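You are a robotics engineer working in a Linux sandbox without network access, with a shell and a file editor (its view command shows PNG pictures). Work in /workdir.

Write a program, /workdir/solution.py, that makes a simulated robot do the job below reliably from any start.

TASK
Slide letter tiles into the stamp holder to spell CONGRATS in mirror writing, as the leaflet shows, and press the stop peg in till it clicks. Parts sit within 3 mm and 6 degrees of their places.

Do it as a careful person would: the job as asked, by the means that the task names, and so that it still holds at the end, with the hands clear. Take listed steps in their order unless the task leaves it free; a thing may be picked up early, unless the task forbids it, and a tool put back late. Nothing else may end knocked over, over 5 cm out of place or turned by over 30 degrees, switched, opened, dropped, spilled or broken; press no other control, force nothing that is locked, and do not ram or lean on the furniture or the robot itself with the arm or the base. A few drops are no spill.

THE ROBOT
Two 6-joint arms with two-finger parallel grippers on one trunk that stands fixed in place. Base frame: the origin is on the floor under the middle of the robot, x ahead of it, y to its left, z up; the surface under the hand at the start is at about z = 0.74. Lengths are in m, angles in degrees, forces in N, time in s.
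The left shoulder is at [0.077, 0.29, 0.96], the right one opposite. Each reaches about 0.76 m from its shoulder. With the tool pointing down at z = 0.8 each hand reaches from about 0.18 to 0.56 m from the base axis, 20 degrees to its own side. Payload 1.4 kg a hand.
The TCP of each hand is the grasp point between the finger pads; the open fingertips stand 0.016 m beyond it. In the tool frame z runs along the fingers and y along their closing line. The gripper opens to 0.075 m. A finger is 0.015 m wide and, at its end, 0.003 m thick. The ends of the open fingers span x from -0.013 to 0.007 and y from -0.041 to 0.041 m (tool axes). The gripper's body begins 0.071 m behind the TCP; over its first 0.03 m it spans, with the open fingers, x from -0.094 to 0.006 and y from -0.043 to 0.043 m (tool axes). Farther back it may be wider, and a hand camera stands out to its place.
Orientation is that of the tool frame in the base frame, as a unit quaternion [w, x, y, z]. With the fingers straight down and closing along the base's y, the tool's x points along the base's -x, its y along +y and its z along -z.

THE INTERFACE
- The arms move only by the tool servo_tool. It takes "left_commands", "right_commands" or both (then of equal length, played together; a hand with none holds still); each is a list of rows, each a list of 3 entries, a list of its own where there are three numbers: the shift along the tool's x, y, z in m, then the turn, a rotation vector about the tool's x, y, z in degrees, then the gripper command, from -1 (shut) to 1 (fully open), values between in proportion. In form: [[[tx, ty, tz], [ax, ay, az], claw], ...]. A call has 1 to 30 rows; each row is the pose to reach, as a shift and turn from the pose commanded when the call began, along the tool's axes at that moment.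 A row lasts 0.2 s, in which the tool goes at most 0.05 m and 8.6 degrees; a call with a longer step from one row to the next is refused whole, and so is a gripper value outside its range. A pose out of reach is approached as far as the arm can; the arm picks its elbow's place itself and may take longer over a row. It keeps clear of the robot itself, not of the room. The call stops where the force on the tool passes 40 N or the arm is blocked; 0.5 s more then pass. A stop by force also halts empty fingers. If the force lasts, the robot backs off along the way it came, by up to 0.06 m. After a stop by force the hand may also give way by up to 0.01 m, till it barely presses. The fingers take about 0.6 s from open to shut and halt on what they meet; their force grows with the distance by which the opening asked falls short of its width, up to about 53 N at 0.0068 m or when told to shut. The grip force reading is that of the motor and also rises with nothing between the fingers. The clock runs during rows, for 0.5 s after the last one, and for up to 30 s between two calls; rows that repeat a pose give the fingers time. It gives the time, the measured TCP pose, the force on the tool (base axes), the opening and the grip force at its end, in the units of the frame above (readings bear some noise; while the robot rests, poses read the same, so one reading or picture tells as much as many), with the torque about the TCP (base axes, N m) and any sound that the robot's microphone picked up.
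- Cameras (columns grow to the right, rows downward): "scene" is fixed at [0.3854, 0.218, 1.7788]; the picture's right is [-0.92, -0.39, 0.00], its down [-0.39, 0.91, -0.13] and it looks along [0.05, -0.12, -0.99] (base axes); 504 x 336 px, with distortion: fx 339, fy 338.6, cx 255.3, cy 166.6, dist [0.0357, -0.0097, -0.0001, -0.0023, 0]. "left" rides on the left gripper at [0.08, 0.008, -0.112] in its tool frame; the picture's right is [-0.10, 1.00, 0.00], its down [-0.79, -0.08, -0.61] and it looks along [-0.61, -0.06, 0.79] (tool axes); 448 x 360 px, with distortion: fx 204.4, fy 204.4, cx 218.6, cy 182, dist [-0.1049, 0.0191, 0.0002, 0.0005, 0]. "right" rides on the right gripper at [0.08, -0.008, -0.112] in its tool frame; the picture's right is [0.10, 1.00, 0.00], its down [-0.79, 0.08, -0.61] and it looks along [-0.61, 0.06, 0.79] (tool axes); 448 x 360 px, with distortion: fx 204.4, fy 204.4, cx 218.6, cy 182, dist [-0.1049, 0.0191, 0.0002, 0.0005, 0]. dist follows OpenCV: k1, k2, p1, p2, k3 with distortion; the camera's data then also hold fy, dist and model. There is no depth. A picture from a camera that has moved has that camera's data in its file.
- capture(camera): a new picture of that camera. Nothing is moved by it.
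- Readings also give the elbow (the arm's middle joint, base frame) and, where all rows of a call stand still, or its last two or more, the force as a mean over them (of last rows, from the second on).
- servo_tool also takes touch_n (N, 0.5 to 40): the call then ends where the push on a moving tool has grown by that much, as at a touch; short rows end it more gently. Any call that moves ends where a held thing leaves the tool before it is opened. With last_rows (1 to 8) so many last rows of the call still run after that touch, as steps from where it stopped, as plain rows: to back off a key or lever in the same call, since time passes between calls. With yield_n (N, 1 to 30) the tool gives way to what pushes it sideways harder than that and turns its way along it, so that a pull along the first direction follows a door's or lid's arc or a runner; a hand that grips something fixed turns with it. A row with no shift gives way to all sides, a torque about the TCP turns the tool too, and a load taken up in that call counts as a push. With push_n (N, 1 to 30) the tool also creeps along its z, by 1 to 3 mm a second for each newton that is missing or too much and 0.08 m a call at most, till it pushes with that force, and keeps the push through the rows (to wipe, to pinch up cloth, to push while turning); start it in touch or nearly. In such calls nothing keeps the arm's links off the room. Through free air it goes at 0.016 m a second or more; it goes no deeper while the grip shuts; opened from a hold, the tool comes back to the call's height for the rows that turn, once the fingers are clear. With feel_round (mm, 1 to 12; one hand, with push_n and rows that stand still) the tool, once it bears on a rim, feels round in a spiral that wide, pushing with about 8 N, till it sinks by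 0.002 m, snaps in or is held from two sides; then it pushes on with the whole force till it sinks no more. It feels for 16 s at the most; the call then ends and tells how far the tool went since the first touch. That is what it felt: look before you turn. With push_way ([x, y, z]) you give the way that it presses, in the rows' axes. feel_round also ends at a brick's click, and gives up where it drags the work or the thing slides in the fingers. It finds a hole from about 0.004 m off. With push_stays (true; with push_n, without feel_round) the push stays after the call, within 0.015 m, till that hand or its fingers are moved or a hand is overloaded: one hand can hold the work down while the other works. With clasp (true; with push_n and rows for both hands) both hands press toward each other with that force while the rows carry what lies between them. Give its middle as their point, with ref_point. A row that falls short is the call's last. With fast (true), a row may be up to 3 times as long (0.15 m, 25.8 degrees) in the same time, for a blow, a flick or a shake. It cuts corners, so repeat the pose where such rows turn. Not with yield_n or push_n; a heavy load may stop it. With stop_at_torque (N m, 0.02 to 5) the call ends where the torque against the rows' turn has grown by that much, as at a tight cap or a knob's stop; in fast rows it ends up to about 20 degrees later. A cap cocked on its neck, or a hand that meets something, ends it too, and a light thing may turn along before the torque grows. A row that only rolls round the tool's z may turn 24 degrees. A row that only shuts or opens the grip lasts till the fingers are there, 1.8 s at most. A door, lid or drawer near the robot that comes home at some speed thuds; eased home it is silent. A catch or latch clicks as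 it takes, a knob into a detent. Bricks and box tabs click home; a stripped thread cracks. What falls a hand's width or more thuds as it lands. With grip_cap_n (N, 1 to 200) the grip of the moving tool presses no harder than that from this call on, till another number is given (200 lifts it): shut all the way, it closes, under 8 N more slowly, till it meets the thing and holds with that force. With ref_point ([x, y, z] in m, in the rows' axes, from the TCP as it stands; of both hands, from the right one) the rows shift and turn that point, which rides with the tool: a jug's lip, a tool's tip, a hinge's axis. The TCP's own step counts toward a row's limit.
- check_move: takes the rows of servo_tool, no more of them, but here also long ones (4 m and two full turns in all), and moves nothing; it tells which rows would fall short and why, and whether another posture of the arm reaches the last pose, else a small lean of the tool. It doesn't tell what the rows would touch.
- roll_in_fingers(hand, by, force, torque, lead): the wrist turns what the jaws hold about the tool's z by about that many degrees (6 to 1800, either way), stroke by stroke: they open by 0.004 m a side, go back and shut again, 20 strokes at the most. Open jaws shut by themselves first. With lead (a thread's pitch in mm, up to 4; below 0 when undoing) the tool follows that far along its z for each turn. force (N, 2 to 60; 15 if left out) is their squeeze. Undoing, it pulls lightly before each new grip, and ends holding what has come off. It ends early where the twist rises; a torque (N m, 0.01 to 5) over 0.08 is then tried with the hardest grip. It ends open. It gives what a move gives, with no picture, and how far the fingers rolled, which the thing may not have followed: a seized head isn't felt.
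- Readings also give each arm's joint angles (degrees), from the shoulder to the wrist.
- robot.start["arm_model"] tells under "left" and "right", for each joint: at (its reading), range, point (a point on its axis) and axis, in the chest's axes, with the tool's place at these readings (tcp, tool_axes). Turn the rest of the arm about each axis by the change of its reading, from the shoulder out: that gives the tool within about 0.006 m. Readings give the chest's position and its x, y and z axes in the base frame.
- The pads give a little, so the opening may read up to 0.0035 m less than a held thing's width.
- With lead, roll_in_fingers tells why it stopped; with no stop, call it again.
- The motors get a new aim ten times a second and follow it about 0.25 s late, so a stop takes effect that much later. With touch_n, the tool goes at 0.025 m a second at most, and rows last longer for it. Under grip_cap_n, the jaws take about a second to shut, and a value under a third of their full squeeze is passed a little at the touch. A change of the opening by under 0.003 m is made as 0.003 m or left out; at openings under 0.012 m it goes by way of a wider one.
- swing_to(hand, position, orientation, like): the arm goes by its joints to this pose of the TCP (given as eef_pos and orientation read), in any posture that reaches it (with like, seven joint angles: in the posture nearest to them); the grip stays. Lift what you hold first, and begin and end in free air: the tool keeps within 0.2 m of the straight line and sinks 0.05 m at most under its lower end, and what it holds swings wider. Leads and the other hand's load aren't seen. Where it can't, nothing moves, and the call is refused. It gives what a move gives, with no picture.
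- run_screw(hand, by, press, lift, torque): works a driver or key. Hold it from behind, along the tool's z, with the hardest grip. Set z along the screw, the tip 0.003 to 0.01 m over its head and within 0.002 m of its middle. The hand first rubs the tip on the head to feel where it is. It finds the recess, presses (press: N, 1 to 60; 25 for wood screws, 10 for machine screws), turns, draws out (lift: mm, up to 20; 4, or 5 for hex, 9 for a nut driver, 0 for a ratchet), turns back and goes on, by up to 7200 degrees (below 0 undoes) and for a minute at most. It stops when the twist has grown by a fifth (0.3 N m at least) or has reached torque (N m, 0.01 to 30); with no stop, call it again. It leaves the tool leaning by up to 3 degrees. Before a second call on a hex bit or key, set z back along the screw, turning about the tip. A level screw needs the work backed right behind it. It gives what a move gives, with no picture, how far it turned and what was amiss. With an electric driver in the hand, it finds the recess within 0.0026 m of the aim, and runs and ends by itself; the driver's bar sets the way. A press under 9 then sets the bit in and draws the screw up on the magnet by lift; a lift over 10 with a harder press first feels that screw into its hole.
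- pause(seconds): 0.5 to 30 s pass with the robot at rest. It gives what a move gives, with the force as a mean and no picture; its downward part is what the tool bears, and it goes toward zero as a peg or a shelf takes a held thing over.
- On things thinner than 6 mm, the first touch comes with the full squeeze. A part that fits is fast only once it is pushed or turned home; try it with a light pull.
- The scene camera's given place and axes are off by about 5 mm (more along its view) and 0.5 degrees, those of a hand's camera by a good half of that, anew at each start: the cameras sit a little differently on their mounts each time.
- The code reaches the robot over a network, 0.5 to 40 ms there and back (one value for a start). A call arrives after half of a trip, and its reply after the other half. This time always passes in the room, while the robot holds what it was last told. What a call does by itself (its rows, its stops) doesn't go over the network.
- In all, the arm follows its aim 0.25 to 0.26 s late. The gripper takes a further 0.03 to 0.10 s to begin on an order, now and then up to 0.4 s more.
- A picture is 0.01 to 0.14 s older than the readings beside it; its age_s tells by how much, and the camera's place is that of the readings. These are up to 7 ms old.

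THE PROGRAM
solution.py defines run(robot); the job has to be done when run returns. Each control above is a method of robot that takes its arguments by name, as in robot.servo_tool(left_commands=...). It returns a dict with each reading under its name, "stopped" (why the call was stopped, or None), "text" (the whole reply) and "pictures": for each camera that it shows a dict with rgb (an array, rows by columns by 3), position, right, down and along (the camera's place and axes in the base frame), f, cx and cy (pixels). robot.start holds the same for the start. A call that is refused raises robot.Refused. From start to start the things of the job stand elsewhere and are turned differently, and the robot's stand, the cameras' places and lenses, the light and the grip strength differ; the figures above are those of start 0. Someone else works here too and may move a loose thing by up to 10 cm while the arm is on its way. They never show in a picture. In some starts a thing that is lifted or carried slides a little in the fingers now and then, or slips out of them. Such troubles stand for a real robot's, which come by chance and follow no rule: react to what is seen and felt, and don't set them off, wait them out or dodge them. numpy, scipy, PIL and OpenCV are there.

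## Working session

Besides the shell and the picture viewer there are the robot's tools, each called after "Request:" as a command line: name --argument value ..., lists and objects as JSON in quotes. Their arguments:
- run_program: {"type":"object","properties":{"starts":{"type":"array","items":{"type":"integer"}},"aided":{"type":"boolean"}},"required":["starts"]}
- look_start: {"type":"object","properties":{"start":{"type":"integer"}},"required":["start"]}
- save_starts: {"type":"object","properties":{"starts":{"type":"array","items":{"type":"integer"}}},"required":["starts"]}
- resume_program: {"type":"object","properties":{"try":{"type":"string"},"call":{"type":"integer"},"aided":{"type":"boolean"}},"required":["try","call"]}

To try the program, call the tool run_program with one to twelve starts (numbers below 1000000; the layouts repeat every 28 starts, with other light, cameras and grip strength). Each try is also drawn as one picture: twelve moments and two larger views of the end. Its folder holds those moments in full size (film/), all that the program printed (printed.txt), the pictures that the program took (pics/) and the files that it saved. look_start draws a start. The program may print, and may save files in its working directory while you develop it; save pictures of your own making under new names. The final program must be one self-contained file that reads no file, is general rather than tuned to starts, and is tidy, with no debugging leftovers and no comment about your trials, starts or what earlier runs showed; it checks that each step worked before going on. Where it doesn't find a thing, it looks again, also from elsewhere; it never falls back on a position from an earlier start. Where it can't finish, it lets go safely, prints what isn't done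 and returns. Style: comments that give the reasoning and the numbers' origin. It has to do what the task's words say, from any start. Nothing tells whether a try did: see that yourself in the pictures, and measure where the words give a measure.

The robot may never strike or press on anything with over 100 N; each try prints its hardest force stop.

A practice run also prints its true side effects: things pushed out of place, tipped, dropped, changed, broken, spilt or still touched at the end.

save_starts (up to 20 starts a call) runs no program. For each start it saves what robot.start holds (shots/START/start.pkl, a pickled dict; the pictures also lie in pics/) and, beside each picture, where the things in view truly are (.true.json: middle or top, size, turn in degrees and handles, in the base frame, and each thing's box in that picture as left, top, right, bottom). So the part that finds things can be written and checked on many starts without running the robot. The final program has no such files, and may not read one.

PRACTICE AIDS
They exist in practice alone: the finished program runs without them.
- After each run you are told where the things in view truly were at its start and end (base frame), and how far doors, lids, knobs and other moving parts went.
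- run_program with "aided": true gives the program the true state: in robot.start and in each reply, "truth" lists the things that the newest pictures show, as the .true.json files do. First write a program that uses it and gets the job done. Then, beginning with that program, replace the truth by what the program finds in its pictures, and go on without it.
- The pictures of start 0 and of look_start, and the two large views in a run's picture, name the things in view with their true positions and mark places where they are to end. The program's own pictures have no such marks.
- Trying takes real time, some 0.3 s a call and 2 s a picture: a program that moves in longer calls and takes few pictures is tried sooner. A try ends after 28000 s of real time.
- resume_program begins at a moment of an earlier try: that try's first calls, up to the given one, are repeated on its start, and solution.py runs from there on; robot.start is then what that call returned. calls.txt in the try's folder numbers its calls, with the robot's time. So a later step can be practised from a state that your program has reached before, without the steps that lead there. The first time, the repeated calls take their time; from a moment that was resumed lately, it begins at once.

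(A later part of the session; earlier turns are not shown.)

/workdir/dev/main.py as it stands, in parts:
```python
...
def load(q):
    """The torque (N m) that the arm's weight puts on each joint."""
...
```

```bash
cd /workdir; cat dev/parts/b_shapes.py dev/parts/c_picture.py
```

```text
# --------------------------------------------------------------------------- shapes
# All sizes were measured in calibrated close-ups. Each thing's origin is the middle of
# its underside.


def box(x0, x1, y0, y1, z0, z1):
    return np.array(list(itertools.product((x0, x1), (y0, y1), (z0, z1))), float)


def level(outline, z):
    return np.array([(x, y, z) for x, y in outline], float)


def prism(outline, z0, z1):
    return np.vstack([level(outline, z0), level(outline, z1)])


def arc(x, y, rx, ry, start=0, end=360):
    angles = np.radians(np.linspace(start, end, round(abs(end - start) / 22.5) + 1))
    return [(x + rx * np.cos(a), y + ry * np.sin(a)) for a in angles]


def bevelled(x, y):
    """A rectangle's closed outline, with 1 mm off its corners."""
    side = [(x, 1 - y), (x, y - 1), (x - 1, y), (1 - x, y)]
    return side + [(-a, -b) for a, b in side] + side[:1]


def wires(outline, z0, z1):
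    """All edges of the prism over a closed outline."""
    low, high = level(outline, z0), level(outline, z1)
    return [low, high, *zip(low[1:], high[1:])]


def pieces(lines, length):
    """Cut polylines into pieces of about this length; gives their middles and spans."""
    middles, spans = [], []
    for a, b in (pair for line in lines for pair in zip(line, line[1:])):
        a, span = np.array(a, float), np.subtract(b, a)
        n = max(1, round(norm(span) / length))
        middles += [a + span * (i + 0.5) / n for i in range(n)]
        spans += [span / n] * n
    return np.array(middles), np.array(spans)


class Solid:
    """A union of convex parts, each given by its corners."""

    def __init__(self, *parts):
        faces = [np.unique(ConvexHull(part).equations.round(5), axis=0) for part in parts]
        self.parts, self.corners = parts, np.vstack(parts)
        self.faces = np.vstack(faces)
        self.firsts = np.cumsum([0] + [len(f) for f in faces[:-1]])

    def heights(self, points):
        return points @ self.faces[:, :3].T + self.faces[:, 3]

    def distance(self, points):
        """Negative inside; outside never more than the true distance."""
        return np.maximum.reduceat(self.heights(points), self.firsts, -1).min(-1)

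    def entry(self, eye, points, swell=0.0):
        """Where the rays from the eye (0) through the points (1) enter; inf if never."""
        a, b = self.heights(eye) - swell, self.heights(points) - swell
        t = a / np.where(a == b, -1e-9, a - b)
        enter = np.maximum.reduceat(np.where(a > b, t, -np.inf), self.firsts, -1)
        leave = np.minimum.reduceat(np.where(a > b, np.inf, t), self.firsts, -1)
        return np.where((enter < leave) & (leave > 0), enter, np.inf).min(-1)


# A tile is a pink cube on a foot that stands out along y, with a dark letter on top.
HALF, TILE_TOP, FOOT_Y, FOOT_TOP, LETTER_Z = 11, 20.4, 16, 3.4, 21.75
BODY, FOOT = bevelled(HALF, HALF), bevelled(HALF, FOOT_Y)
TILE = Solid(prism(BODY, 0.3, TILE_TOP), prism(FOOT, 0.3, FOOT_TOP))
TILE_EDGES = pieces(wires(BODY, 0.3, TILE_TOP) + wires(FOOT, 0.3, FOOT_TOP), 5)
# The middle lines of the letters, mirrored as on the tiles, upright along y. E and Y
# are spare tiles: they are known so as not to be taken for others.
STROKE = 2.6
HALF_S = [(-5.4, 5.3), (-3, 7.1), (0, 7.6), (3.2, 7.1), (5.8, 5), (6.2, 2.6), (4.2, 0.5), (0, 0)]
GLYPHS = {
    "S": [HALF_S, [(-x, -y) for x, y in HALF_S]],
    "T": [[(-6.6, 7.4), (6.6, 7.4)], [(0, 7.4), (0, -7.4)]],
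    "A": [[(-7, -7.4), (-0.4, 7.4), (0.4, 7.4), (7, -7.4)], [(-5, -3.3), (5, -3.3)]],
    "R": [[(5.3, -7.4), (5.3, 7.5), *arc(-1.5, 3.6, 4.2, 3.9, 90, 270), (5.3, -0.3)],
          [(-1, -1), (-6, -7.4)]],
    "G": [[*arc(0.3, 0, 6.7, 7.5, 135, -178), (-0.2, -0.3)]],
    "N": [[(-6, 7.4), (-6, -7.4)], [(-5.3, -7.4), (5.3, 7.4)], [(6, 7.4), (6, -7.4)]],
    "O": [arc(0, 0, 6.7, 7.5)],
    "C": [arc(-0.3, 0, 6.7, 7.5, -135, 135)],
    "E": [[(-5, 7.5), (5.3, 7.5), (5.3, -7.5), (-5, -7.5)], [(5.3, 0), (-3.3, 0)]],
    "Y": [[(-6.3, 7.4), (0, -0.5), (6.3, 7.4)], [(0, -0.5), (0, -7.4)]],
}
GLYPH_LINES = {letter: pieces([level(line, LETTER_Z) for line in lines], 3)
               for letter, lines in GLYPHS.items()}
REVERSIBLE = "SNO"  # these look the same upside down
WORD = "CONGRATS"[::-1]  # the leaflet's order: the S goes in first, to the closed end

# The holder is a T slot along x, closed at -x. At +x its lips are cut away, which leaves
# a flared bay for loading, with the peg's hole in its floor.
END, FLANK, FLOOR, WALL_TOP, LIP_TOP = 111, 29, 14, 18.1, 21
STOP, SLOT, LIP_END, THROAT, MOUTH, HOLE = -101.2, 11.7, 73.1, 16.4, 18.5, 87.1
LIP = [(STOP, SLOT), (67.6, SLOT), (LIP_END, 14.5), (LIP_END, FLANK), (-END, FLANK)]
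WALL = [(LIP_END, FLANK), (LIP_END, THROAT), (END, MOUTH), (END, FLANK), (LIP_END, FLANK)]
MIRROR = np.array([1, -1, 1])
HALF_PARTS = [prism(LIP, WALL_TOP, LIP_TOP), prism(WALL, 0, WALL_TOP),
              box(-END, LIP_END, THROAT, FLANK, 0, WALL_TOP)]
HALF_LINES = [level([(STOP, 0), *LIP, (-END, 0)], LIP_TOP), level(LIP[:2], WALL_TOP),
              level(WALL, WALL_TOP), level([*WALL[1:3], (END, 0)], FLOOR),
              level([(-END, 0), (-END, FLANK), (END, FLANK), (END, 0)], 0),
              level([(STOP, 0), (STOP, SLOT)], FLOOR), prism([(END, MOUTH)], FLOOR, WALL_TOP),
              prism([(END, FLANK)], 0, WALL_TOP), prism([(-END, FLANK)], 0, LIP_TOP)]
HOLDER = Solid(box(-END, END, -FLANK, FLANK, 0, FLOOR), box(-END, STOP, -FLANK, FLANK, 0, LIP_TOP),
               *HALF_PARTS, *(part * MIRROR for part in HALF_PARTS))
HOLDER_EDGES = pieces([*HALF_LINES, *(line * MIRROR for line in HALF_LINES),
                       level(arc(HOLE, 0, 5.5, 5.5), FLOOR)], 9)

# The peg is a teal knob on a pin; it stands in a wooden block as high as the holder's floor.
PIN, KNOB, PEG_TOP = 8, 11, 29
PEG = Solid(prism(arc(0, 0, KNOB, KNOB), PIN, PEG_TOP), prism(arc(0, 0, 4, 4), 0, PIN))
PEG_EDGES = pieces(wires(arc(0, 0, KNOB, KNOB), PIN, PEG_TOP), 6)
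BLOCK = Solid(prism(arc(0, 0, 29, 29), 0, FLOOR))  # 40 mm square, turned any way

SOLIDS = {"holder": HOLDER, "peg": PEG, **dict.fromkeys(GLYPHS, TILE)}
EDGES = {"holder": HOLDER_EDGES, "peg": PEG_EDGES, **dict.fromkeys(GLYPHS, TILE_EDGES)}

TIP = 16  # the fingertips stand this far beyond the TCP
FULL_WIDTH = 75


def gripper(width):
    """Wedge fingers at this opening, their slides, the body and its motor, in tool axes."""
    y = width / 2
    finger = np.vstack([box(-4, 6, y, y + 3, TIP, TIP), box(-55, 6, y, y + 28, -60, -60)])
    return Solid(finger, finger * MIRROR, box(-60, 6, -y - 30, y + 30, -72, -58),
                 box(-94, 6, -43, 43, -102, -68), box(-76, -12, -32, 32, -200, -100))


# ------------------------------------------------------------------------- pictures


def templates():
    """Every letter at every 5 degrees, as a zero-mean unit pattern within the top face."""
    grid = np.arange(-10, 11.0)
    spots = np.stack(np.meshgrid(grid, grid, [0], indexing="ij"), -1).reshape(-1, 3)
    disc = norm(spots) < 10.5
    turned = apply(turn(-Z, YAWS), spots[disc])[..., None, :2]
    patterns = []
    for lines in GLYPHS.values():
        dots = pieces(lines, 0.7)[0]
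        ink = np.clip((STROKE / 2 - norm(turned - dots).min(-1)) / 2 + 0.5, 0, 1)
        patterns.append(unit(ink - ink.mean(-1, keepdims=True)))
    return disc, np.array(patterns)


YAWS = np.arange(0, 360, 5.0)
DISC, TEMPLATES = templates()
BEARINGS = np.array(arc(0, 0, 1, 1, 0, 157.5))


class Picture:
    """One picture of a hand camera, and the arm's state as it was taken."""

    def __init__(self, data, hand, q, aim, width):
        self.hand, self.q, self.aim, self.gripper = hand, q, aim, gripper(width)
        self.focal = np.array([data["f"], data["fy"]])
        self.centre = np.array([data["cx"], data["cy"]])
        self.lens = np.array(data["dist"], float)
        rgb = np.asarray(data["rgb"], np.float32)
        self.size = np.array(rgb.shape[1::-1])
        # The brightest unsaturated pixels are the grey table; they give the colour cast.
        bright = rgb.mean(2)
        grey = (bright < 245) & (np.ptp(rgb, axis=2) < 0.3 * bright)
        grey &= bright >= np.percentile(bright[grey], 70) if grey.any() else False
        if grey.any():
            rgb = rgb / np.median(rgb[grey] / bright[grey][:, None], 0)
        self.light = rgb.mean(2)
        self.red, self.blue = rgb[..., 0] - rgb[..., 1], rgb[..., 2] - rgb[..., 1]

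    def project(self, points):
        """Pixels of points in the camera's frame. The lens model holds up to r2 = 3.5."""
        xy = points[..., :2] / np.maximum(points[..., 2:], 1)
        r2 = np.minimum((xy * xy).sum(-1, keepdims=True), 3.5)
        k1, k2, p1, p2, k3 = self.lens
        bent = xy * (1 + r2 * (k1 + r2 * (k2 + r2 * k3)))
        bent += 2 * xy.prod(-1, keepdims=True) * (p1, p2) + (r2 + 2 * xy * xy) * (p2, p1)
        return bent * self.focal + self.centre

    def shows(self, points, margin=5):
        pixels = self.project(points)
        return (points[..., 2] > 30) & ((pixels > margin) & (pixels < self.size - margin)).all(-1)

    def meet(self, camera, pixel, z):
        """Where the ray through a pixel meets the height z; None if it points up."""
        flat = ((pixel - self.centre) / self.focal).reshape(1, 1, 2)
        ray = camera[:3, :3] @ np.append(cv2.undistortPoints(flat, np.eye(3), self.lens), 1)
        return camera[:3, 3] + ray * (z - camera[2, 3]) / ray[2] if ray[2] < -0.1 else None

    def sample(self, image, pixels):
        return ndimage.map_coordinates(image, [pixels[..., 1], pixels[..., 0]], order=1,
                                       mode="nearest")

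    def blobs(self, colour):
        """The pixels of each patch of "pink" or "teal" that lies wholly in the picture."""
        red, blue, light = (cv2.GaussianBlur(c, (0, 0), 0.8)
                            for c in (self.red, self.blue, self.light + 8))
        # Tiles are a third redder than green; wood is so too, but lacks their blue.
        mask = (red > 0.15 * light) & (blue > 0) if colour == "pink" else red < -0.3 * light
        mask = ndimage.binary_fill_holes(ndimage.binary_closing(mask))
        count, labels, stats, _ = cv2.connectedComponentsWithStats(mask.astype(np.uint8))
        return [np.argwhere(labels == k)[:, ::-1] for k in range(1, count)
                if 30 < stats[k, 4] < 9000 and (stats[k, :2] > 2).all()
                and (stats[k, :2] + stats[k, 2:4] < self.size - 2).all()]

    def misfit(self, camera, blob, solid, poses):
        """How badly a blob's widths in eight directions suit the solid at each pose.

        Size counts less than shape, as it goes with the camera's uncertain height.
        """
        seen = np.ptp(blob @ BEARINGS.T, axis=0) + 3  # the colour test trims 3 px off
        due = np.ptp(self.project(apply(inv(camera) @ poses, solid.corners)) @ BEARINGS.T, axis=-2)
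        ratio = np.log(seen / np.maximum(due, 1))
        return np.hypot(ratio.std(-1), ratio.mean(-1) / 3)

    def detail(self, camera, point):
        """Pixels per mm on a level surface at a point, the foreshortened way."""
        ray = camera[..., :3, 3] - point
        return self.focal[0] * ray[..., 2] / norm(ray) ** 2

    def read_tile(self, camera, blob):
        """A pink blob's letter, pose and score; None unless it reads beyond doubt."""
        middle = self.meet(camera, blob.mean(0), 9)
        if middle is None or self.detail(camera, middle) < 0.28:
            return None
        middle[2] = 0
        # The outline tells the foot's direction, which an O alone would not.
        misfit = self.misfit(camera, blob, TILE, frame(middle) @ turn(Z, YAWS))
        if misfit.min() > 0.08:
            return None
        grid = np.arange(-13, 14.0)
        spots = middle + np.stack(np.meshgrid(grid, grid, [LETTER_Z], indexing="ij"), -1)
        top = self.sample(self.light, self.project(apply(inv(camera), spots[:, :, 0])))
        windows = np.lib.stride_tricks.sliding_window_view(-top, (21, 21)).reshape(49, -1)[:, DISC]
        match = TEMPLATES @ unit(windows - windows.mean(1, keepdims=True)).T
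        score = match - 2.5 * (misfit - misfit.min())[:, None]
        letter, yaw, shift = np.unravel_index(score.argmax(), score.shape)
        lead = score.max() - np.delete(score, letter, 0).max()
        pose = frame(middle + (shift // 7 - 3, shift % 7 - 3, 0), YAWS[yaw] * Z)
        # Drawings on the leaflet and half-hidden tiles score up to 0.7.
        return (list(GLYPHS)[letter], pose, score.max()) if score.max() > 0.72 and lead > 0.06 else None

    def read_peg(self, camera, blob):
        """The same for a teal blob. The peg is told from its drawings by the wood round it."""
        middle = self.meet(camera, blob.mean(0), FLOOR + KNOB)
        if middle is None or self.detail(camera, middle) < 0.28:
            return None
        pose = frame((*middle[:2], FLOOR - PIN))
        ring = self.project(apply(inv(camera) @ pose, level(arc(0, 0, 16, 16), PIN)))
        wood = np.mean(self.sample(self.red - self.blue, ring) > 0.25 * self.sample(self.light, ring))
        return ("peg", pose, wood) if wood > 0.4 and self.misfit(camera, blob, PEG, pose) < 0.12 else None

    def responses(self, kind, pixels, spans, normals, offsets):
        """How clearly an edge of this kind lies at each offset along each normal; 1 will do.

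        Contrast is taken relative to the light there, so that shadows do not matter.
        """
        along = np.linspace(-0.35, 0.35, 5)[:, None] * spans[:, None, None]
        spots = pixels[:, None, None] + offsets[:, None, None] * normals[:, None, None] + along
        light = self.sample(self.light, spots).mean(2)

        def slope(profile, sigma, order):
            return ndimage.gaussian_filter1d(profile, sigma / STEP, 1, order, mode="nearest") / STEP**order

        ambient = light.mean(1, keepdims=True) + 12
        if kind == "metal":  # shiny: a step either way, or a thin line
            return np.hypot(slope(light, 0.6, 1), 1.3 * slope(light, 0.75, 2)) / ambient / 0.025
        if kind == "ink":
            return slope(light, 1.0, 2) / ambient / 0.04
        colour = self.sample(self.red, spots).mean(2) * (1 if kind == "pink" else -1)
        return -slope(colour, 0.7, 1) / ambient / 0.04


STEP = 0.25  # px between the samples across an edge
```

```bash
cd /workdir; cat dev/parts/d_world.py; cat solution.py; cat dev/build.py; cat dev/data.py
```

```text
# ------------------------------------------------------------- what is believed true

# How an arm's true pose differs from its readings: the usual value and the spread
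# of each part, from fits to pictures taken over the whole workspace.
ARM_ERRORS = {
    "base": ((0, 0, 0, 0, -0.6, 0), (10, 3, 3, 0.3, 0.4, 0.3)),  # the arm's foot, moved and tipped
    "offset": ((0, 0, 0, 0, 0, 0), (1, 3, 3, 3, 2.5, 3)),  # the joints' zeros
    "sag": ((0, 0.045, 0.04, 0.5, 0.8, 0), (0, 0.04, 0.08, 0.3, 0.4, 0)),  # degrees per N m of weight
    "play": ((0.19, 0.08, 0.06, 0.07, 0.11, 0.08), (0.08,) * 6),  # the link trails its motor
    "mount": ((0, 0, 0, 0, 0, 0), (3, 3, 3, 0.4, 0.4, 0.4)),  # the camera on the hand
    "swell": ((0, -0.4, 0, 0, 0, 0), (0.1, 0.3, 0, 0, 0, 0)),  # px by which pink and teal spread
    "rest": ((0, 0, 0, 0, 0, 0), (0.08, 0.1, 0.12, 0.15, 0.15, 0.15)),  # holds only nearby
}
# A joint stops this far short of its command (measured on slow steps).
FRICTION = np.array([0.3, 1.4, 1.1, 0.75, 0.75, 0.9])


def flat(shift, angle):
    """The spread of a thing that lies flat on something."""
    return np.array([shift, shift, 0, 0, 0, angle], float)


class World:
    """An iterated Kalman filter over both arms' errors and all things' poses.

    A thing's pose is its last stated place, in its carrier's frame (the room, the holder
    or a hand), times a small correction that is part of the state.
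    """

    def __init__(self, start):
        keys = [*itertools.product(SIDE, ARM_ERRORS), *SOLIDS]
        self.slot = {key: slice(6 * i, 6 * i + 6) for i, key in enumerate(keys)}
        self.x = np.zeros(6 * len(keys))
        self.cov = np.zeros((len(self.x),) * 2)
        self.mounts, self.last_view, self.places, self.missed = {}, {}, {}, set()
        for hand in SIDE:
            for part, (usual, spread) in ARM_ERRORS.items():
                self.x[self.slot[hand, part]] = usual
                self.loosen((hand, part), spread)
            data = start["pictures"][hand]
            axes = Rotation.from_matrix(np.transpose([data["right"], data["down"], data["along"]]))
            camera = frame(room(data["position"]), axes.as_rotvec(degrees=True))
            self.mounts[hand] = inv(forward(hand, read_joints(hand, start))) @ camera

    def loosen(self, key, spread):
        self.cov[self.slot[key], self.slot[key]] += np.diag(np.square(spread))

    def put(self, name, pose, spread, carrier="room"):
        """State a thing's place anew and forget what was known of it."""
        self.places[name] = carrier, pose
        self.x[self.slot[name]] = self.cov[self.slot[name]] = self.cov[:, self.slot[name]] = 0
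        self.loosen(name, spread)
        self.missed.discard(name)

    def carrier(self, name):
        return self.places[name][0] if name in self.places else None

    def moved(self, key, x=None):
        x = (self.x if x is None else x)[..., self.slot[key]]
        return frame(x[..., :3], x[..., 3:])

    def local(self, name, x=None):
        """A thing's pose in its carrier's frame."""
        return self.places[name][1] @ self.moved(name, x)

    def pose(self, name, tool=None, x=None):
        """A thing's pose in the room; for a held thing, give the tool's."""
        carrier, pose = self.carrier(name), self.local(name, x)
        if carrier == "holder":
            return self.pose("holder", x=x) @ pose
        return pose if carrier == "room" else tool @ pose

    def bias(self, hand, q, trail, x):
        """True minus read joint angles; trail (-1 to 1) is the side the play lies on."""
        offset, sag, play, rest = (x[..., self.slot[hand, part]]
                                   for part in ("offset", "sag", "play", "rest"))
        return offset + sag * load(q) + play * trail + rest

    def base(self, hand, x=None):
        return frame(shoulder(hand)) @ self.moved((hand, "base"), x) @ frame(-shoulder(hand))

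    def tool(self, hand, q, aim=None, x=None):
        """The tool's true pose when the joints read q and are commanded to aim."""
        trail = 0 if aim is None else np.clip((q - aim) / FRICTION, -1, 1)
        true = q + self.bias(hand, q, trail, self.x if x is None else x)
        return self.base(hand, x) @ forward(hand, true)

    def joints(self, hand, tool):
        """What the joints read when the tool truly has this pose."""
        true = backward(hand, inv(self.base(hand)) @ tool)
        straight = true[..., 2] < 15  # out of reach, whatever the elbow's offset
        q = true - self.bias(hand, true - self.x[self.slot[hand, "offset"]], 0, self.x)
        q[..., 2] = np.where(straight, 0, q[..., 2])
        return q

    def lens(self, hand, x=None):
        """The camera's pose in the tool's frame."""
        return self.mounts[hand] @ self.moved((hand, "mount"), x)

    def camera(self, picture):
        return self.tool(picture.hand, picture.q, picture.aim) @ self.lens(picture.hand)

    def in_camera(self, picture, x):
        """The poses of all things in the camera's frame, for one state or many."""
        tool = self.tool(picture.hand, picture.q, picture.aim, x)
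        back = inv(tool @ self.lens(picture.hand, x))
        return {name: back @ self.pose(name, tool, x) for name in self.places
                if self.carrier(name) in ("room", "holder", picture.hand)}

    def linearise(self, picture, points):
        """For each thing's points: their pixels, and how these change with the state."""
        free = np.flatnonzero(self.cov.diagonal())
        poses = self.in_camera(picture, np.vstack([self.x, self.x + 1e-3 * np.eye(len(self.x))[free]]))
        result = {}
        for name, some in points.items():
            pixels = picture.project(apply(poses[name], some))
            slopes = np.zeros(pixels.shape[1:] + self.x.shape)
            slopes[..., free] = np.moveaxis(pixels[1:] - pixels[0], 0, -1) / 1e-3
            result[name] = pixels[0], slopes
        return result

    def fit(self, picture, prior, marks, noise):
        """Move the state to suit the marks; gives the new covariance.

        A thing's marks are points of it, directions in the picture, the pixels found for
        them, which count only along those directions, and which swell each is subject to.
        Neighbouring marks err alike, so those of one thing weigh no more than ten together.
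        """
        gain, swell = np.eye(len(prior)), self.slot[picture.hand, "swell"]
        if not marks:
            self.x = prior.copy()
        for _ in range(3 if marks else 0):
            rows, misses, weights = [], [], []
            linear = self.linearise(picture, {name: m[0] for name, m in marks.items()})
            for name, (pixels, slopes) in linear.items():
                _, normals, found, swells = marks[name]
                rows.append(np.einsum("na,nak->nk", normals, slopes))
                rows[-1][:, swell] = swells
                misses.append(((found - pixels) * normals).sum(1) - swells @ self.x[swell])
                weights.append(np.full(len(found), min(1, 10 / len(found)) / noise**2))
            rows, misses, weights = map(np.concatenate, (rows, misses, weights))
            wanted, trust = misses + rows @ (self.x - prior), np.ones(len(misses))
            for _ in range(4):  # stray marks lose their weight
                weighted = rows.T * (weights * trust)
                gain = inv(np.eye(len(prior)) + self.cov @ weighted @ rows)
                step = gain @ self.cov @ (weighted @ wanted)
                trust = 1 / (1 + ((wanted - rows @ step) / (1.5 * noise)) ** 2)
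            self.x = prior + step
        cov = gain @ self.cov
        return (cov + cov.T) / 2

    def recognise(self, picture):
        """Read loose tiles and the peg. One that isn't where it was believed is put anew."""
        camera, marks = self.camera(picture), {}
        readings = [picture.read_tile(camera, blob) for blob in picture.blobs("pink")]
        readings += [picture.read_peg(camera, blob) for blob in picture.blobs("teal")]
        for name, pose, _ in sorted(filter(None, readings), key=lambda r: -r[2]):
            if name in marks or self.carrier(name) not in (None, "room"):
                continue
            points = level([(10, 0), (0, 10), (-10, 0), (0, -10)], LETTER_Z)
            agrees = name in self.places
            if agrees:
                period = 1e-3 if name == "peg" else 180 if name in REVERSIBLE else 360
                angle = heading(inv(pose) @ self.pose(name))
                pose = pose @ turn(Z, period * round(angle / period))
                agrees = abs(angle - period * round(angle / period)) < 20
            found = picture.project(apply(inv(camera) @ pose, points))
            if agrees:
                pixels, slopes = self.linearise(picture, {name: points})[name]
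                miss, slope = (found - pixels).mean(0), slopes.mean(0)
                agrees = miss @ np.linalg.solve(slope @ self.cov @ slope.T + np.eye(2), miss) < 20
            if not agrees:
                self.put(name, pose, flat(60, 0 if name == "peg" else 20))
            marks[name] = (np.repeat(points, 2, 0), np.tile(np.eye(2), (4, 1)),
                           np.repeat(found, 2, 0), np.zeros((8, 6)))
        return marks

    def outline(self, picture, name, poses):
        """A thing's edges that should show: middles, spans and outward sign, by kind."""
        solid, eye = SOLIDS[name], inv(poses[name])[:3, 3]

        def entry(other, points, swell):
            back = inv(poses[other]) @ poses[name]
            return SOLIDS[other].entry(apply(back, eye[None])[0], apply(back, points), swell)

        kinds = {{"holder": "metal", "peg": "teal"}.get(name, "pink"): EDGES[name]}
        if name in GLYPHS:
            kinds["ink"] = GLYPH_LINES[name]
        to_tool = self.lens(picture.hand) @ poses[name]
        others = [other for other in poses if other != name]
        for kind, (points, spans) in kinds.items():
            across = unit(np.cross(spans, points - eye))
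            keep, sign = picture.shows(apply(poses[name], points)), np.ones(len(points))
            if kind in ("pink", "teal"):  # colour shows only the silhouette
                outer, inner = (np.isfinite(solid.entry(eye, points + s * across)) for s in (0.2, -0.2))
                keep &= outer != inner
                sign[outer] = -1
            else:
                keep &= solid.entry(eye, points, -0.1) > 0.999
            points, spans, sign, across = points[keep], spans[keep], sign[keep], across[keep]
            held = self.carrier(name) == picture.hand
            keep = picture.gripper.entry(apply(to_tool, eye[None])[0], apply(to_tool, points),
                                         -0.5 if held else 3) > 1
            for other in others if keep.any() else ():
                keep &= entry(other, points, 1 if name == "holder" else -0.7) > 1
                if kind == "pink" and other in GLYPHS:  # no edge between pink and pink
                    keep &= np.isinf(entry(other, points + 2 * sign[:, None] * across, 0))
            if keep.any():
                yield kind, points[keep], spans[keep] * sign[keep, None]

    def trace(self, picture, name, poses, reach):
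        """Find a thing's edges: its marks, and how many were looked for.

        First the whole outline is shifted, by up to reach px, to where it suits best.
        """
        offsets = np.arange(-reach - 4, reach + 4.1, STEP)
        found = []
        for kind, points, spans in self.outline(picture, name, poses):
            pixels, a, b = (picture.project(apply(poses[name], points + s * spans)) for s in (0, -0.5, 0.5))
            normals = unit(b - a)[:, ::-1] * (1, -1)
            strength = picture.responses(kind, pixels, b - a, normals, offsets)
            swells = np.tile([kind == "pink", kind == "teal", 0, 0, 0, 0], (len(points), 1))
            found.append([v[norm(spans) * norm(b - a) > 3] for v in (points, pixels, normals, strength, swells)])
        if sum(len(some[0]) for some in found) < 8:
            return None, 0
        points, pixels, normals, strength, swells = map(np.concatenate, zip(*found))
        n = np.arange(len(points))
        shifts = np.mgrid[-reach:reach + 0.1:0.5, -reach:reach + 0.1:0.5].reshape(2, -1).T
        shifts = shifts[norm(shifts) <= reach]
        votes = np.tanh(strength / 3)[n, np.round((shifts @ normals.T - offsets[0]) / STEP).astype(int)]
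        shift = shifts[np.argmax(votes.mean(1) * (1 - 0.15 * (norm(shifts) / (reach + 1)) ** 2))]
        away = offsets - (normals @ shift)[:, None]
        k = np.where(np.abs(away) < 1.8, strength, -np.inf).argmax(1)
        before, peak, after = strength[n, k - 1], strength[n, k], strength[n, k + 1]
        good = (peak > 1) & (peak >= before) & (peak >= after)
        offset = offsets[k] + STEP / 2 * (after - before) / np.maximum(2 * peak - before - after, 1e-6)
        return [v[good] for v in (points, normals, pixels + normals * offset[:, None], swells)], len(points)

    def update(self, picture):
        """Learn from a picture. Gives, for each thing in view, the share of its edges found."""
        hand = picture.hand
        # What is left of an arm's error fades over some 20 degrees of travel or 2 of strain.
        now = np.append(picture.q, 10 * (picture.aim - picture.q) * (np.abs(picture.aim - picture.q) > 2 * FRICTION))
        kept = 0.9 * np.exp(-norm(now - self.last_view.get(hand, now)) / 20)
        self.last_view[hand], rest = now, self.slot[hand, "rest"]
        self.x[rest] *= kept
        self.cov[rest] *= kept
        self.cov[:, rest] *= kept
        self.loosen((hand, "rest"), np.sqrt(1 - kept**2) * np.array(ARM_ERRORS["rest"][1]))

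        self.loosen((hand, "swell"), (0.02, 0.15, 0, 0, 0, 0))

        read = self.recognise(picture)
        prior = self.x.copy()
        cov = self.fit(picture, prior, read, 1.5)
        poses = self.in_camera(picture, self.x)
        near = [name for name, pose in poses.items() if picture.shows(apply(pose, SOLIDS[name].corners)).any()
                and norm(pose[:3, 3]) < 450]
        reach = {}
        for name, (_, slopes) in self.linearise(picture, {name: np.zeros((1, 3)) for name in near}).items():
            reach[name] = min(2 + round(2.5 * np.sqrt(np.trace(slopes[0] @ cov @ slopes[0].T))), 12)
        shares = {}
        for first in (True, False, False):
            marks = {}
            for name in near:
                some, sought = self.trace(picture, name, poses, reach[name] if first else 0)
                if sought:
                    shares[name] = len(some[0]) / sought
                    if shares[name] > 0.4:
                        marks[name] = some
            if marks:
                cov = self.fit(picture, prior, marks, 0.5)
                poses = self.in_camera(picture, self.x)
        self.cov, self.marks = cov, marks
        return shares


import sys,pickle; sys.path.insert(0,'/workdir/dev/parts')
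from a_geom import *
S=[(270,190,160,0,-5,0),(330,170,130,70,5,-15),(400,130,125,-5,18,0),(400,60,115,60,0,-22),(410,-10,115,-115,0,22),(310,80,110,-30,-20,0),(290,-30,150,-75,5,5),(400,-50,150,-30,15,-15)]
class A:
    def __init__(s,robot,hand,log): s.robot=robot; s.hand=hand; s.log=log; s.note(robot.start); s.aim=s.q
    def note(s,r): s.r=r; s.q=read_joints(s.hand,r)
    def swing(s,q):
        T=forward(s.hand,q); k=-SIDE[s.hand]; x,y,z,w=Rotation.from_matrix(T[:3,:3]).as_quat().tolist()
        s.note(s.robot.swing_to(hand=s.hand,position=((T[:3,3]+TABLE)/1000).tolist(),orientation=[w,x,y,z],like=np.array([k*q[0],q[1],0,q[2],q[3],k*q[4]+90,k*q[5]]).tolist())); s.aim=q
        if np.abs(s.q-q).max()>3: print('swing',s.q-q)
    def go(s,q):
        st=twist(inv(forward(s.hand,s.aim))@forward(s.hand,q)); n=int(max(norm(st[:3])/25,norm(st[3:])/6,np.abs(q-s.aim).max()/6))+2
        lag=np.array([.3,.3+.12*load(q)[1],1.1,.75,.75,.9])*np.sign(q-s.q)
        P=np.linspace(s.aim,q+lag,n+1)[1:]; P=np.vstack([P,P[-1],P[-1]]); q0=s.q
        for k in range(0,len(P),30):
            t=twist(inv(forward(s.hand,s.aim))@forward(s.hand,P[k:k+30]))
            s.note(s.robot.servo_tool(**{s.hand+'_commands':[[(r[:3]/1000).tolist(),r[3:].tolist(),-1] for r in t]})); s.aim=P[k:k+30][-1]
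        if np.abs(s.q-q).max()>1.5 or s.r['stopped']: print('off',s.hand,(s.q-q).round(1),s.r['stopped'],s.r['text'][:200])
    def cap(s):
        r=s.robot.capture(camera=s.hand); s.log.append(dict(hand=s.hand,q=s.q,aim=s.aim,reply=s.r,pic=r['pictures'][s.hand],truth=r['truth'],width=0.))
def run(robot):
    log=[]; arms=[A(robot,h,log) for h in SIDE]; park=lambda a:np.array([20.*SIDE[a.hand],-15,85,80,0,0])
    for a in arms: a.swing(park(a))
    sc=robot.capture(camera='scene')
    for a in arms:
        k=SIDE[a.hand]
        for x,y,z,yaw,tilt,lean in S:
            a.go(backward(a.hand,hanging((x,k*y,z),k*yaw,tilt,k*lean))); a.cap()
        a.swing(park(a))
    pickle.dump(dict(log=log,scene=sc),open('log.pkl','wb'))
import glob
open('/workdir/dev/main.py','w').write(''.join(open(f).read() for f in sorted(glob.glob('/workdir/dev/parts/[a-z]_*.py'))).rstrip()+'\n')
import sys,pickle,glob,time; sys.path.insert(0,'/workdir/dev')
import build
from main import *
np.set_printoptions(suppress=True,precision=2,linewidth=200)
def truths(tr):
    T={}
    for t in tr:
        n=t['name']; n=n[7].upper() if 'tile' in n else {'stamp holder':'holder','teal stop peg':'peg'}.get(n)
        if n: T[n]=frame([t['centre'][0]*1e3,t['centre'][1]*1e3,round(t['foot_top_z'][0]*1e3-740)],t['yaw']*Z)
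    return T
def survey(run):
    log=pickle.load(open(f'/workdir/runs/{run}/log.pkl','rb')); T={}
    if isinstance(log,dict): log=log['log']
    else: log=[dict(hand=e['arm'],q=read_joints(e['arm'],e['last']),aim=e['qc'],reply=e['last'],pic=e['r']['pictures'][e['cam']],truth=e['r']['truth'],width=e['last'][e['arm']+'_grip_width']*1e3) for e in log if e['kind']=='cap' and e['cam']==e['arm']]
    for e in log: T={**T,**truths(e['truth'])}; e['T']=T
    for e in log: e['T']={**T,**e['T']}; e['P']=Picture(e['pic'],e['hand'],e['q'],e['aim'],e['width'])
    return log
RUNS=[r.split('/')[-1] for r in sorted(glob.glob('/workdir/runs/01[23]_*'))]
def told(p): return frame(room(p['position']),Rotation.from_matrix(np.array([p['right'],p['down'],p['along']]).T).as_rotvec(degrees=True))
```

```bash
cd /workdir; cat dev/t3.py; cat dev/lay.py; cat dev/mont.py dev/crop.py; python -c "
import json;print(json.dumps(json.load(open('shots/0/pics/000_scene.true.json')))[:3500])"; ls shots/0 shots/0/pics
```

```text
from data import *
def align(W,T):
    N=[n for n in W.places if n in T and n!='holder']; A=np.array([W.pose(n)[:2,3] for n in N]); B=np.array([T[n][:2,3] for n in N])
    a,b=A-A.mean(0),B-B.mean(0); th=np.degrees(np.arctan2((a[:,0]*b[:,1]-a[:,1]*b[:,0]).sum(),(a*b).sum()))
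    return frame([*B.mean(0),0],th*Z)@frame([*-A.mean(0),0])
def start_of(run): return pickle.load(open(f"/workdir/shots/{run.split('start')[1]}/start.pkl",'rb'))
def report(W,T):
    G=align(W,T); out=[]
    for n in W.places:
        if n not in T: continue
        e=twist(inv(T[n])@G@W.pose(n)); per=180 if n in REVERSIBLE else 360
        out.append('%s %.1f,%.0f'%(n,norm(e[:2]),0 if n=='peg' else (e[5]+per/2)%per-per/2))
    print('   ',twist(G)[[0,1,5]],' | '.join(out),'missing',set(SOLIDS)-set(W.places))
if __name__=='__main__':
  for run in sys.argv[1:] or RUNS:
    log=survey(run); W=World(start_of(run)); t0=time.time(); put=W.put; puts=[]
    W.put=lambda n,*a:(puts.append(n),put(n,*a))
    for e in log:
        sh=W.update(e['P'])
        if len(sys.argv)==2: print(e['hand'],' '.join('%s %.2f'%kv for kv in sh.items()),puts); puts.clear()
    print(run,round(time.time()-t0,1),''.join(puts)); report(W,log[-1]['T'])
    for h in SIDE:
        if len(sys.argv)>1: print('   ',*[W.x[W.slot[h,p]] for p in ARM_ERRORS][:5],np.sqrt(W.cov.diagonal()[W.slot[h,'mount']]))
import pickle,json,numpy as np
def truth(s):
    T={}
    for ss in (s,s+28):
      for c in ('scene','left','right'):
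        try:
            for t in json.load(open(f'/workdir/shots/{ss}/pics/000_{c}.true.json'))['things']: T.setdefault(t['name'],t)
        except FileNotFoundError: pass
    return T
if __name__=='__main__':
  B={'L':np.array([.06,.3]),'R':np.array([.06,-.3])}
  for s in range(28):
    T=truth(s); h=T['stamp holder']; c=np.array(h['centre'][:2]); a=np.radians(h['yaw']); u=np.array([np.cos(a),np.sin(a)])
    def rr(p): return '/'.join('%.0f'%(100*np.linalg.norm(p-B[k])) for k in 'LR')
    def ang(p): return '/'.join('%.0f'%((np.degrees(a-np.arctan2(*(p-B[k])[::-1]))+180)%360-180) for k in 'LR')
    bay=c+u*.09
    print(s,'bay',rr(bay),'ang',ang(bay),'end',rr(c-u*.09),'|',' '.join(l+' '+rr(np.array(T[f'letter {l} tile']['centre'][:2])) for l in 'stargnoc' if f'letter {l} tile' in T),'peg',rr(np.array(T['teal stop peg']['centre'][:2])))
  d=pickle.load(open('shots/0/start.pkl','rb'))
  for s in (0,1,2,8):
    d=pickle.load(open(f'shots/{s}/start.pkl','rb'))
    for k in ('left','right'):
        m=d['arm_model'][k]; P=np.array(m['point']); A=np.array(m['axis']); X=np.array(m['tool_axes']); t=np.array(m['tcp'])
        print(k,m['at'],np.linalg.norm(np.diff(P,axis=0),axis=1).round(4),(X@(P[6]-t)).round(4),(X@(P[5]-t)).round(4),(X@(P[4]-t)).round(4), (np.array(d[k+'_eef_pos'])-t-d['chest position']).round(4))
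  T=truth(8); print(T['stamp leaflet'])
  # nearest neighbours
  for s in range(28):
    T=truth(s); h=T['stamp holder']; c=np.array(h['centre'][:2]); a=np.radians(h['yaw']); R=np.array([[np.cos(a),np.sin(a)],[-np.sin(a),np.cos(a)]])
    P={n:np.array(t['centre'][:2]) for n,t in T.items() if 'tile' in n or 'block' in n}
    dd=sorted((round(np.linalg.norm(P[a]-P[b]),3),a[7],b[7]) for a in P for b in P if a<b)[:2]
    dh=sorted((round(float(np.linalg.norm(np.maximum(np.abs(R@(P[n]-c))-[.111,.029],0))),3),n[7]) for n in P)[:2]
    print(s,[(float(a),b,c) for a,b,c in dd],dh)
import sys,cv2,numpy as np,glob,os
# usage: mont.py out cols scale rot files...
out,cols,sc,rot=sys.argv[1],int(sys.argv[2]),float(sys.argv[3]),int(sys.argv[4])
ims=[]
for f in sys.argv[5:]:
    im=cv2.imread(f)
    if rot and 'scene' not in f: im=im[::-1,::-1].copy()
    im=cv2.resize(im,(int(448*sc),int(360*sc)),interpolation=cv2.INTER_CUBIC)
    cv2.putText(im,os.path.basename(f)[:-4],(4,16),0,0.5,(0,255,255),1); ims.append(im)
while len(ims)%cols: ims.append(ims[0]*0)
cv2.imwrite(out,np.vstack([np.hstack(ims[i:i+cols]) for i in range(0,len(ims),cols)]))
import sys,cv2,numpy as np
# crop.py out scale cols file:x0,y0,x1,y1 ... (coordinates in the 180-turned picture)
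out,sc,cols=sys.argv[1],float(sys.argv[2]),int(sys.argv[3]); ims=[]
for a in sys.argv[4:]:
    f,b=a.split(':'); x0,y0,x1,y1=map(int,b.split(','))
    im=cv2.imread(f)
    if 'scene' not in f and 'film' not in f: im=im[::-1,::-1]
    ims.append(cv2.resize(im[y0:y1,x0:x1],None,fx=sc,fy=sc,interpolation=cv2.INTER_LANCZOS4))
H=max(i.shape[0] for i in ims);W=max(i.shape[1] for i in ims)
ims=[cv2.copyMakeBorder(i,0,H-i.shape[0]+2,0,W-i.shape[1]+2,0) for i in ims]
while len(ims)%cols: ims.append(ims[0]*0)
cv2.imwrite(out,np.vstack([np.hstack(ims[i:i+cols]) for i in range(0,len(ims),cols)]))
{"time_s": 0.0, "things": [{"name": "stamp holder", "centre": [0.432, 0.091, 0.751], "size": [0.222, 0.058, 0.022], "yaw": 32.0, "tilt": 0, "foot_top_z": [0.74, 0.762], "box": [220, 157, 267, 182]}, {"name": "letter s tile", "centre": [0.624, 0.032, 0.752], "size": [0.022, 0.032, 0.024], "yaw": -102.0, "tilt": 0, "foot_top_z": [0.74, 0.763], "box": [202, 120, 214, 132]}, {"name": "letter t tile", "centre": [0.496, -0.103, 0.752], "size": [0.022, 0.032, 0.024], "yaw": -137.0, "tilt": 0, "foot_top_z": [0.74, 0.763], "box": [258, 97, 268, 110]}, {"name": "letter a tile", "centre": [0.438, -0.083, 0.752], "size": [0.022, 0.032, 0.024], "yaw": -20.0, "tilt": 0, "foot_top_z": [0.74, 0.763], "box": [271, 110, 282, 122]}, {"name": "letter r tile", "centre": [0.571, 0.216, 0.752], "size": [0.022, 0.032, 0.024], "yaw": -128.0, "tilt": 0, "foot_top_z": [0.74, 0.763], "box": [194, 181, 205, 194]}, {"name": "letter g tile", "centre": [0.471, -0.026, 0.752], "size": [0.022, 0.032, 0.024], "yaw": 163.0, "tilt": 0, "foot_top_z": [0.74, 0.763], "box": [254, 123, 266, 134]}, {"name": "letter n tile", "centre": [0.303, -0.156, 0.752], "size": [0.022, 0.032, 0.024], "yaw": 180.0, "tilt": 0, "foot_top_z": [0.74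, 0.763], "box": [321, 105, 331, 117]}, {"name": "letter o tile", "centre": [0.692, 0.064, 0.752], "size": [0.022, 0.032, 0.024], "yaw": 55.0, "tilt": 0, "foot_top_z": [0.74, 0.763], "box": [178, 122, 189, 133]}, {"name": "letter c tile", "centre": [0.553, -0.087, 0.752], "size": [0.022, 0.032, 0.024], "yaw": -36.0, "tilt": 0, "foot_top_z": [0.74, 0.763], "box": [238, 95, 250, 106]}, {"name": "teal stop peg", "centre": [0.283, -0.232, 0.761], "size": [0.022, 0.022, 0.03], "yaw": 175.0, "tilt": 0, "foot_top_z": [0.746, 0.776], "box": [337, 85, 346, 94]}, {"name": "red velvet bar", "centre": [0.152, -0.4, 0.753], "size": [0.046, 0.046, 0.026], "yaw": -126.0, "tilt": 0, "foot_top_z": [0.74, 0.765], "box": [388, 48, 402, 68]}, {"name": "letter e tile", "centre": [0.552, 0.078, 0.752], "size": [0.022, 0.032, 0.024], "yaw": -144.0, "tilt": 0, "foot_top_z": [0.74, 0.763], "box": [219, 143, 228, 154]}, {"name": "peg block", "centre": [0.283, -0.232, 0.747], "size": [0.04, 0.04, 0.014], "yaw": -95.0, "tilt": 0, "foot_top_z": [0.74, 0.754], "box": [331, 82, 349, 101]}, {"name": "letter y tile", "centre": [0.368, -0.205, 0.752], "size": [0.022, 0.032, 0.024], "yaw": -119.0, "tilt": 0, "foot_top_z": [0.74, 0.763], "box": [307, 83, 317, 96]}, {"name": "pink box inner wall", "centre": [-0.02, -0.501, 0.741], "handles": [[-0.008, -0.489, 0.741]], "moves": "turns", "axis": [0.71, -0.71, 0.0], "pivot": [-0.038, -0.519, 0.741], "now": -0.0, "shut_open": [90.0, 0.0], "box": [442, 28, 460, 45]}, {"name": "pink box left front ear", "centre": [0.015, -0.617, 0.741], "handles": [[0.024, -0.594, 0.741]], "moves": "turns", "axis": [0.71, -0.71, 0.0], "pivot": [-0.005, -0.638, 0.741], "now": -0.0, "shut_open": [90.0, 0.0], "box": [450, 6, 472, 26]}]}
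shots/0:
pics
start.pkl

shots/0/pics:
000_left.json
000_left.png
000_left.true.json
000_right.json
000_right.png
000_right.true.json
000_scene.json
000_scene.png
000_scene.true.json
```

View /workdir/start0/pics/000_scene.png

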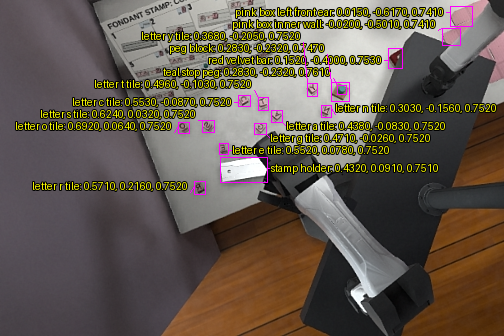

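```bash
cd /workdir; ls runs/012_start8 runs/012_start8/pics | head -40; python dev/mont.py dev/m.png 4 0.9 1 $(ls runs/012_start8/pics/*_left.png runs/012_start8/pics/*_right.png | grep -v 000_ | head -16); python dev/lay.py 2>&1 | head -28
```

```text
runs/012_start8:
calls.txt
film
film.png
log.pkl
pics
printed.txt
solution.py

runs/012_start8/pics:
000_left.json
000_left.png
000_right.json
000_right.png
000_scene.json
000_scene.png
003_scene.json
003_scene.png
005_left.json
005_left.png
008_left.json
008_left.png
010_left.json
010_left.png
013_left.json
013_left.png
017_left.json
017_left.png
020_left.json
020_left.png
022_left.json
022_left.png
025_left.json
025_left.png
029_right.json
029_right.png
031_right.json
031_right.png
034_right.json
034_right.png
0 bay 48/63 ang 52/-12 end 39/45 | s 62/65 t 59/48 a 54/44 r 52/73 g 52/49 n 52/28 o 67/73 c 63/54 peg 58/23
1 bay 51/30 ang -77/-169 end 50/48 | s 60/56 t 36/40 a 37/45 r 61/63 g 50/63 n 57/44 o 47/22 c 42/50 peg 59/17
2 bay 36/41 ang -27/-130 end 22/54 | s 40/68 t 47/29 a 52/49 r 34/53 g 65/50 n 47/66 o 38/73 c 52/67 peg 54/29
3 bay 59/53 ang 88/24 end 61/37 | s 77/65 t 49/38 a 56/57 r 49/45 g 66/25 n 67/48 o 73/53 c 46/54 peg 60/29
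4 bay 50/47 ang -99/-175 end 56/65 | s 68/73 t 65/56 a 64/63 r 49/64 g 58/76 n 55/42 o 52/70 c 41/46 peg 42/38
5 bay 48/53 ang -99/-172 end 54/71 | s 66/69 t 58/49 a 49/42 r 41/34 g 54/31 n 66/56 o 64/61 c 52/36 peg 51/23
6 bay 45/56 ang 163/91 end 63/59 | s 65/77 t 44/65 a 45/25 r 61/65 g 64/47 n 39/42 o 39/59 c 54/73 peg 48/31
7 bay 69/73 ang -10/-59 end 51/66 | s 53/48 t 47/28 a 57/55 r 37/32 g 38/53 n 52/37 o 61/34 c 42/33 peg 61/22
8 bay 38/46 ang -161/108 end 55/54 | s 63/57 t 51/34 a 54/40 r 61/46 g 55/13 n 62/19 o 62/63 c 57/70 peg 43/28
9 bay 49/38 ang -88/-174 end 52/56 | s 61/60 t 40/38 a 66/61 r 40/50 g 43/61 n 65/68 o 39/45 c 65/52 peg 52/23
10 bay 60/44 ang 14/-55 end 43/37 | s 68/65 t 46/51 a 57/29 r 68/76 g 49/58 n 70/47 o 46/27 c 69/51 peg 58/20
11 bay 50/63 ang 65/2 end 46/45 | s 70/75 t 54/31 a 46/38 r 46/66 g 58/60 n 59/47 o 59/53 c 39/61 peg 43/30
12 bay 39/33 ang -88/158 end 42/50 | s 60/59 t 49/38 a 40/27 r 67/41 g 58/48 n 58/41 o 68/47 c 41/61 peg 52/16
13 bay 61/43 ang 1/-68 end 43/40 | s 60/68 t 67/53 a 51/57 r 60/76 g 57/57 n 68/44 o 52/47 c 43/56 peg 56/22
14 bay 45/37 ang -73/-166 end 43/54 | s 65/66 t 61/47 a 41/27 r 52/51 g 64/58 n 58/54 o 61/23 c 56/40 peg 51/22
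15 bay 49/43 ang -95/-177 end 53/61 | s 65/63 t 36/51 a 45/61 r 36/43 g 50/70 n 65/58 o 65/73 c 64/38 peg 45/30
16 bay 55/47 ang -85/-157 end 56/64 | s 70/79 t 42/57 a 64/51 r 48/58 g 65/82 n 48/64 o 64/56 c 43/36 peg 50/37
17 bay 56/36 ang -82/-160 end 56/54 | s 59/64 t 58/23 a 47/31 r 64/54 g 63/45 n 69/65 o 71/35 c 47/45 peg 58/29
18 bay 43/42 ang -76/-165 end 42/60 | s 63/72 t 50/35 a 57/47 r 64/60 g 52/15 n 50/42 o 55/79 c 67/78 peg 49/22
19 bay 56/39 ang -82/-158 end 57/56 | s 67/61 t 71/32 a 42/34 r 49/51 g 69/24 n 71/57 o 71/39 c 42/52 peg 51/22
20 bay 48/53 ang -112/174 end 57/71 | s 69/73 t 43/62 a 38/54 r 63/55 g 55/77 n 53/39 o 49/76 c 51/47 peg 40/36
21 bay 36/43 ang -101/160 end 43/60 | s 67/62 t 49/49 a 43/33 r 69/80 g 55/58 n 55/26 o 55/46 c 62/76 peg 50/37
22 bay 52/78 ang 47/-3 end 42/60 | s 66/58 t 42/52 a 63/19 r 63/40 g 49/44 n 57/58 o 47/50 c 45/31 peg 51/22
23 bay 48/46 ang -76/-156 end 47/62 | s 60/78 t 52/36 a 60/65 r 38/45 g 48/77 n 54/82 o 64/63 c 37/70 peg 64/45
24 bay 46/47 ang -105/174 end 53/64 | s 63/77 t 41/58 a 36/44 r 48/71 g 58/55 n 62/66 o 58/49 c 43/40 peg 60/37
25 bay 54/39 ang -81/-159 end 54/57 | s 67/69 t 42/32 a 70/36 r 51/62 g 63/48 n 45/39 o 69/53 c 69/62 peg 50/28
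26 bay 47/37 ang -87/-177 end 50/55 | s 60/68 t 55/48 a 41/52 r 37/55 g 63/52 n 40/45 o 60/74 c 61/59 peg 51/23
27 bay 43/48 ang -98/179 end 49/66 | s 64/72 t 38/40 a 43/67 r 53/72 g 51/51 n 57/31 o 53/56 c 59/65 peg 51/39
```

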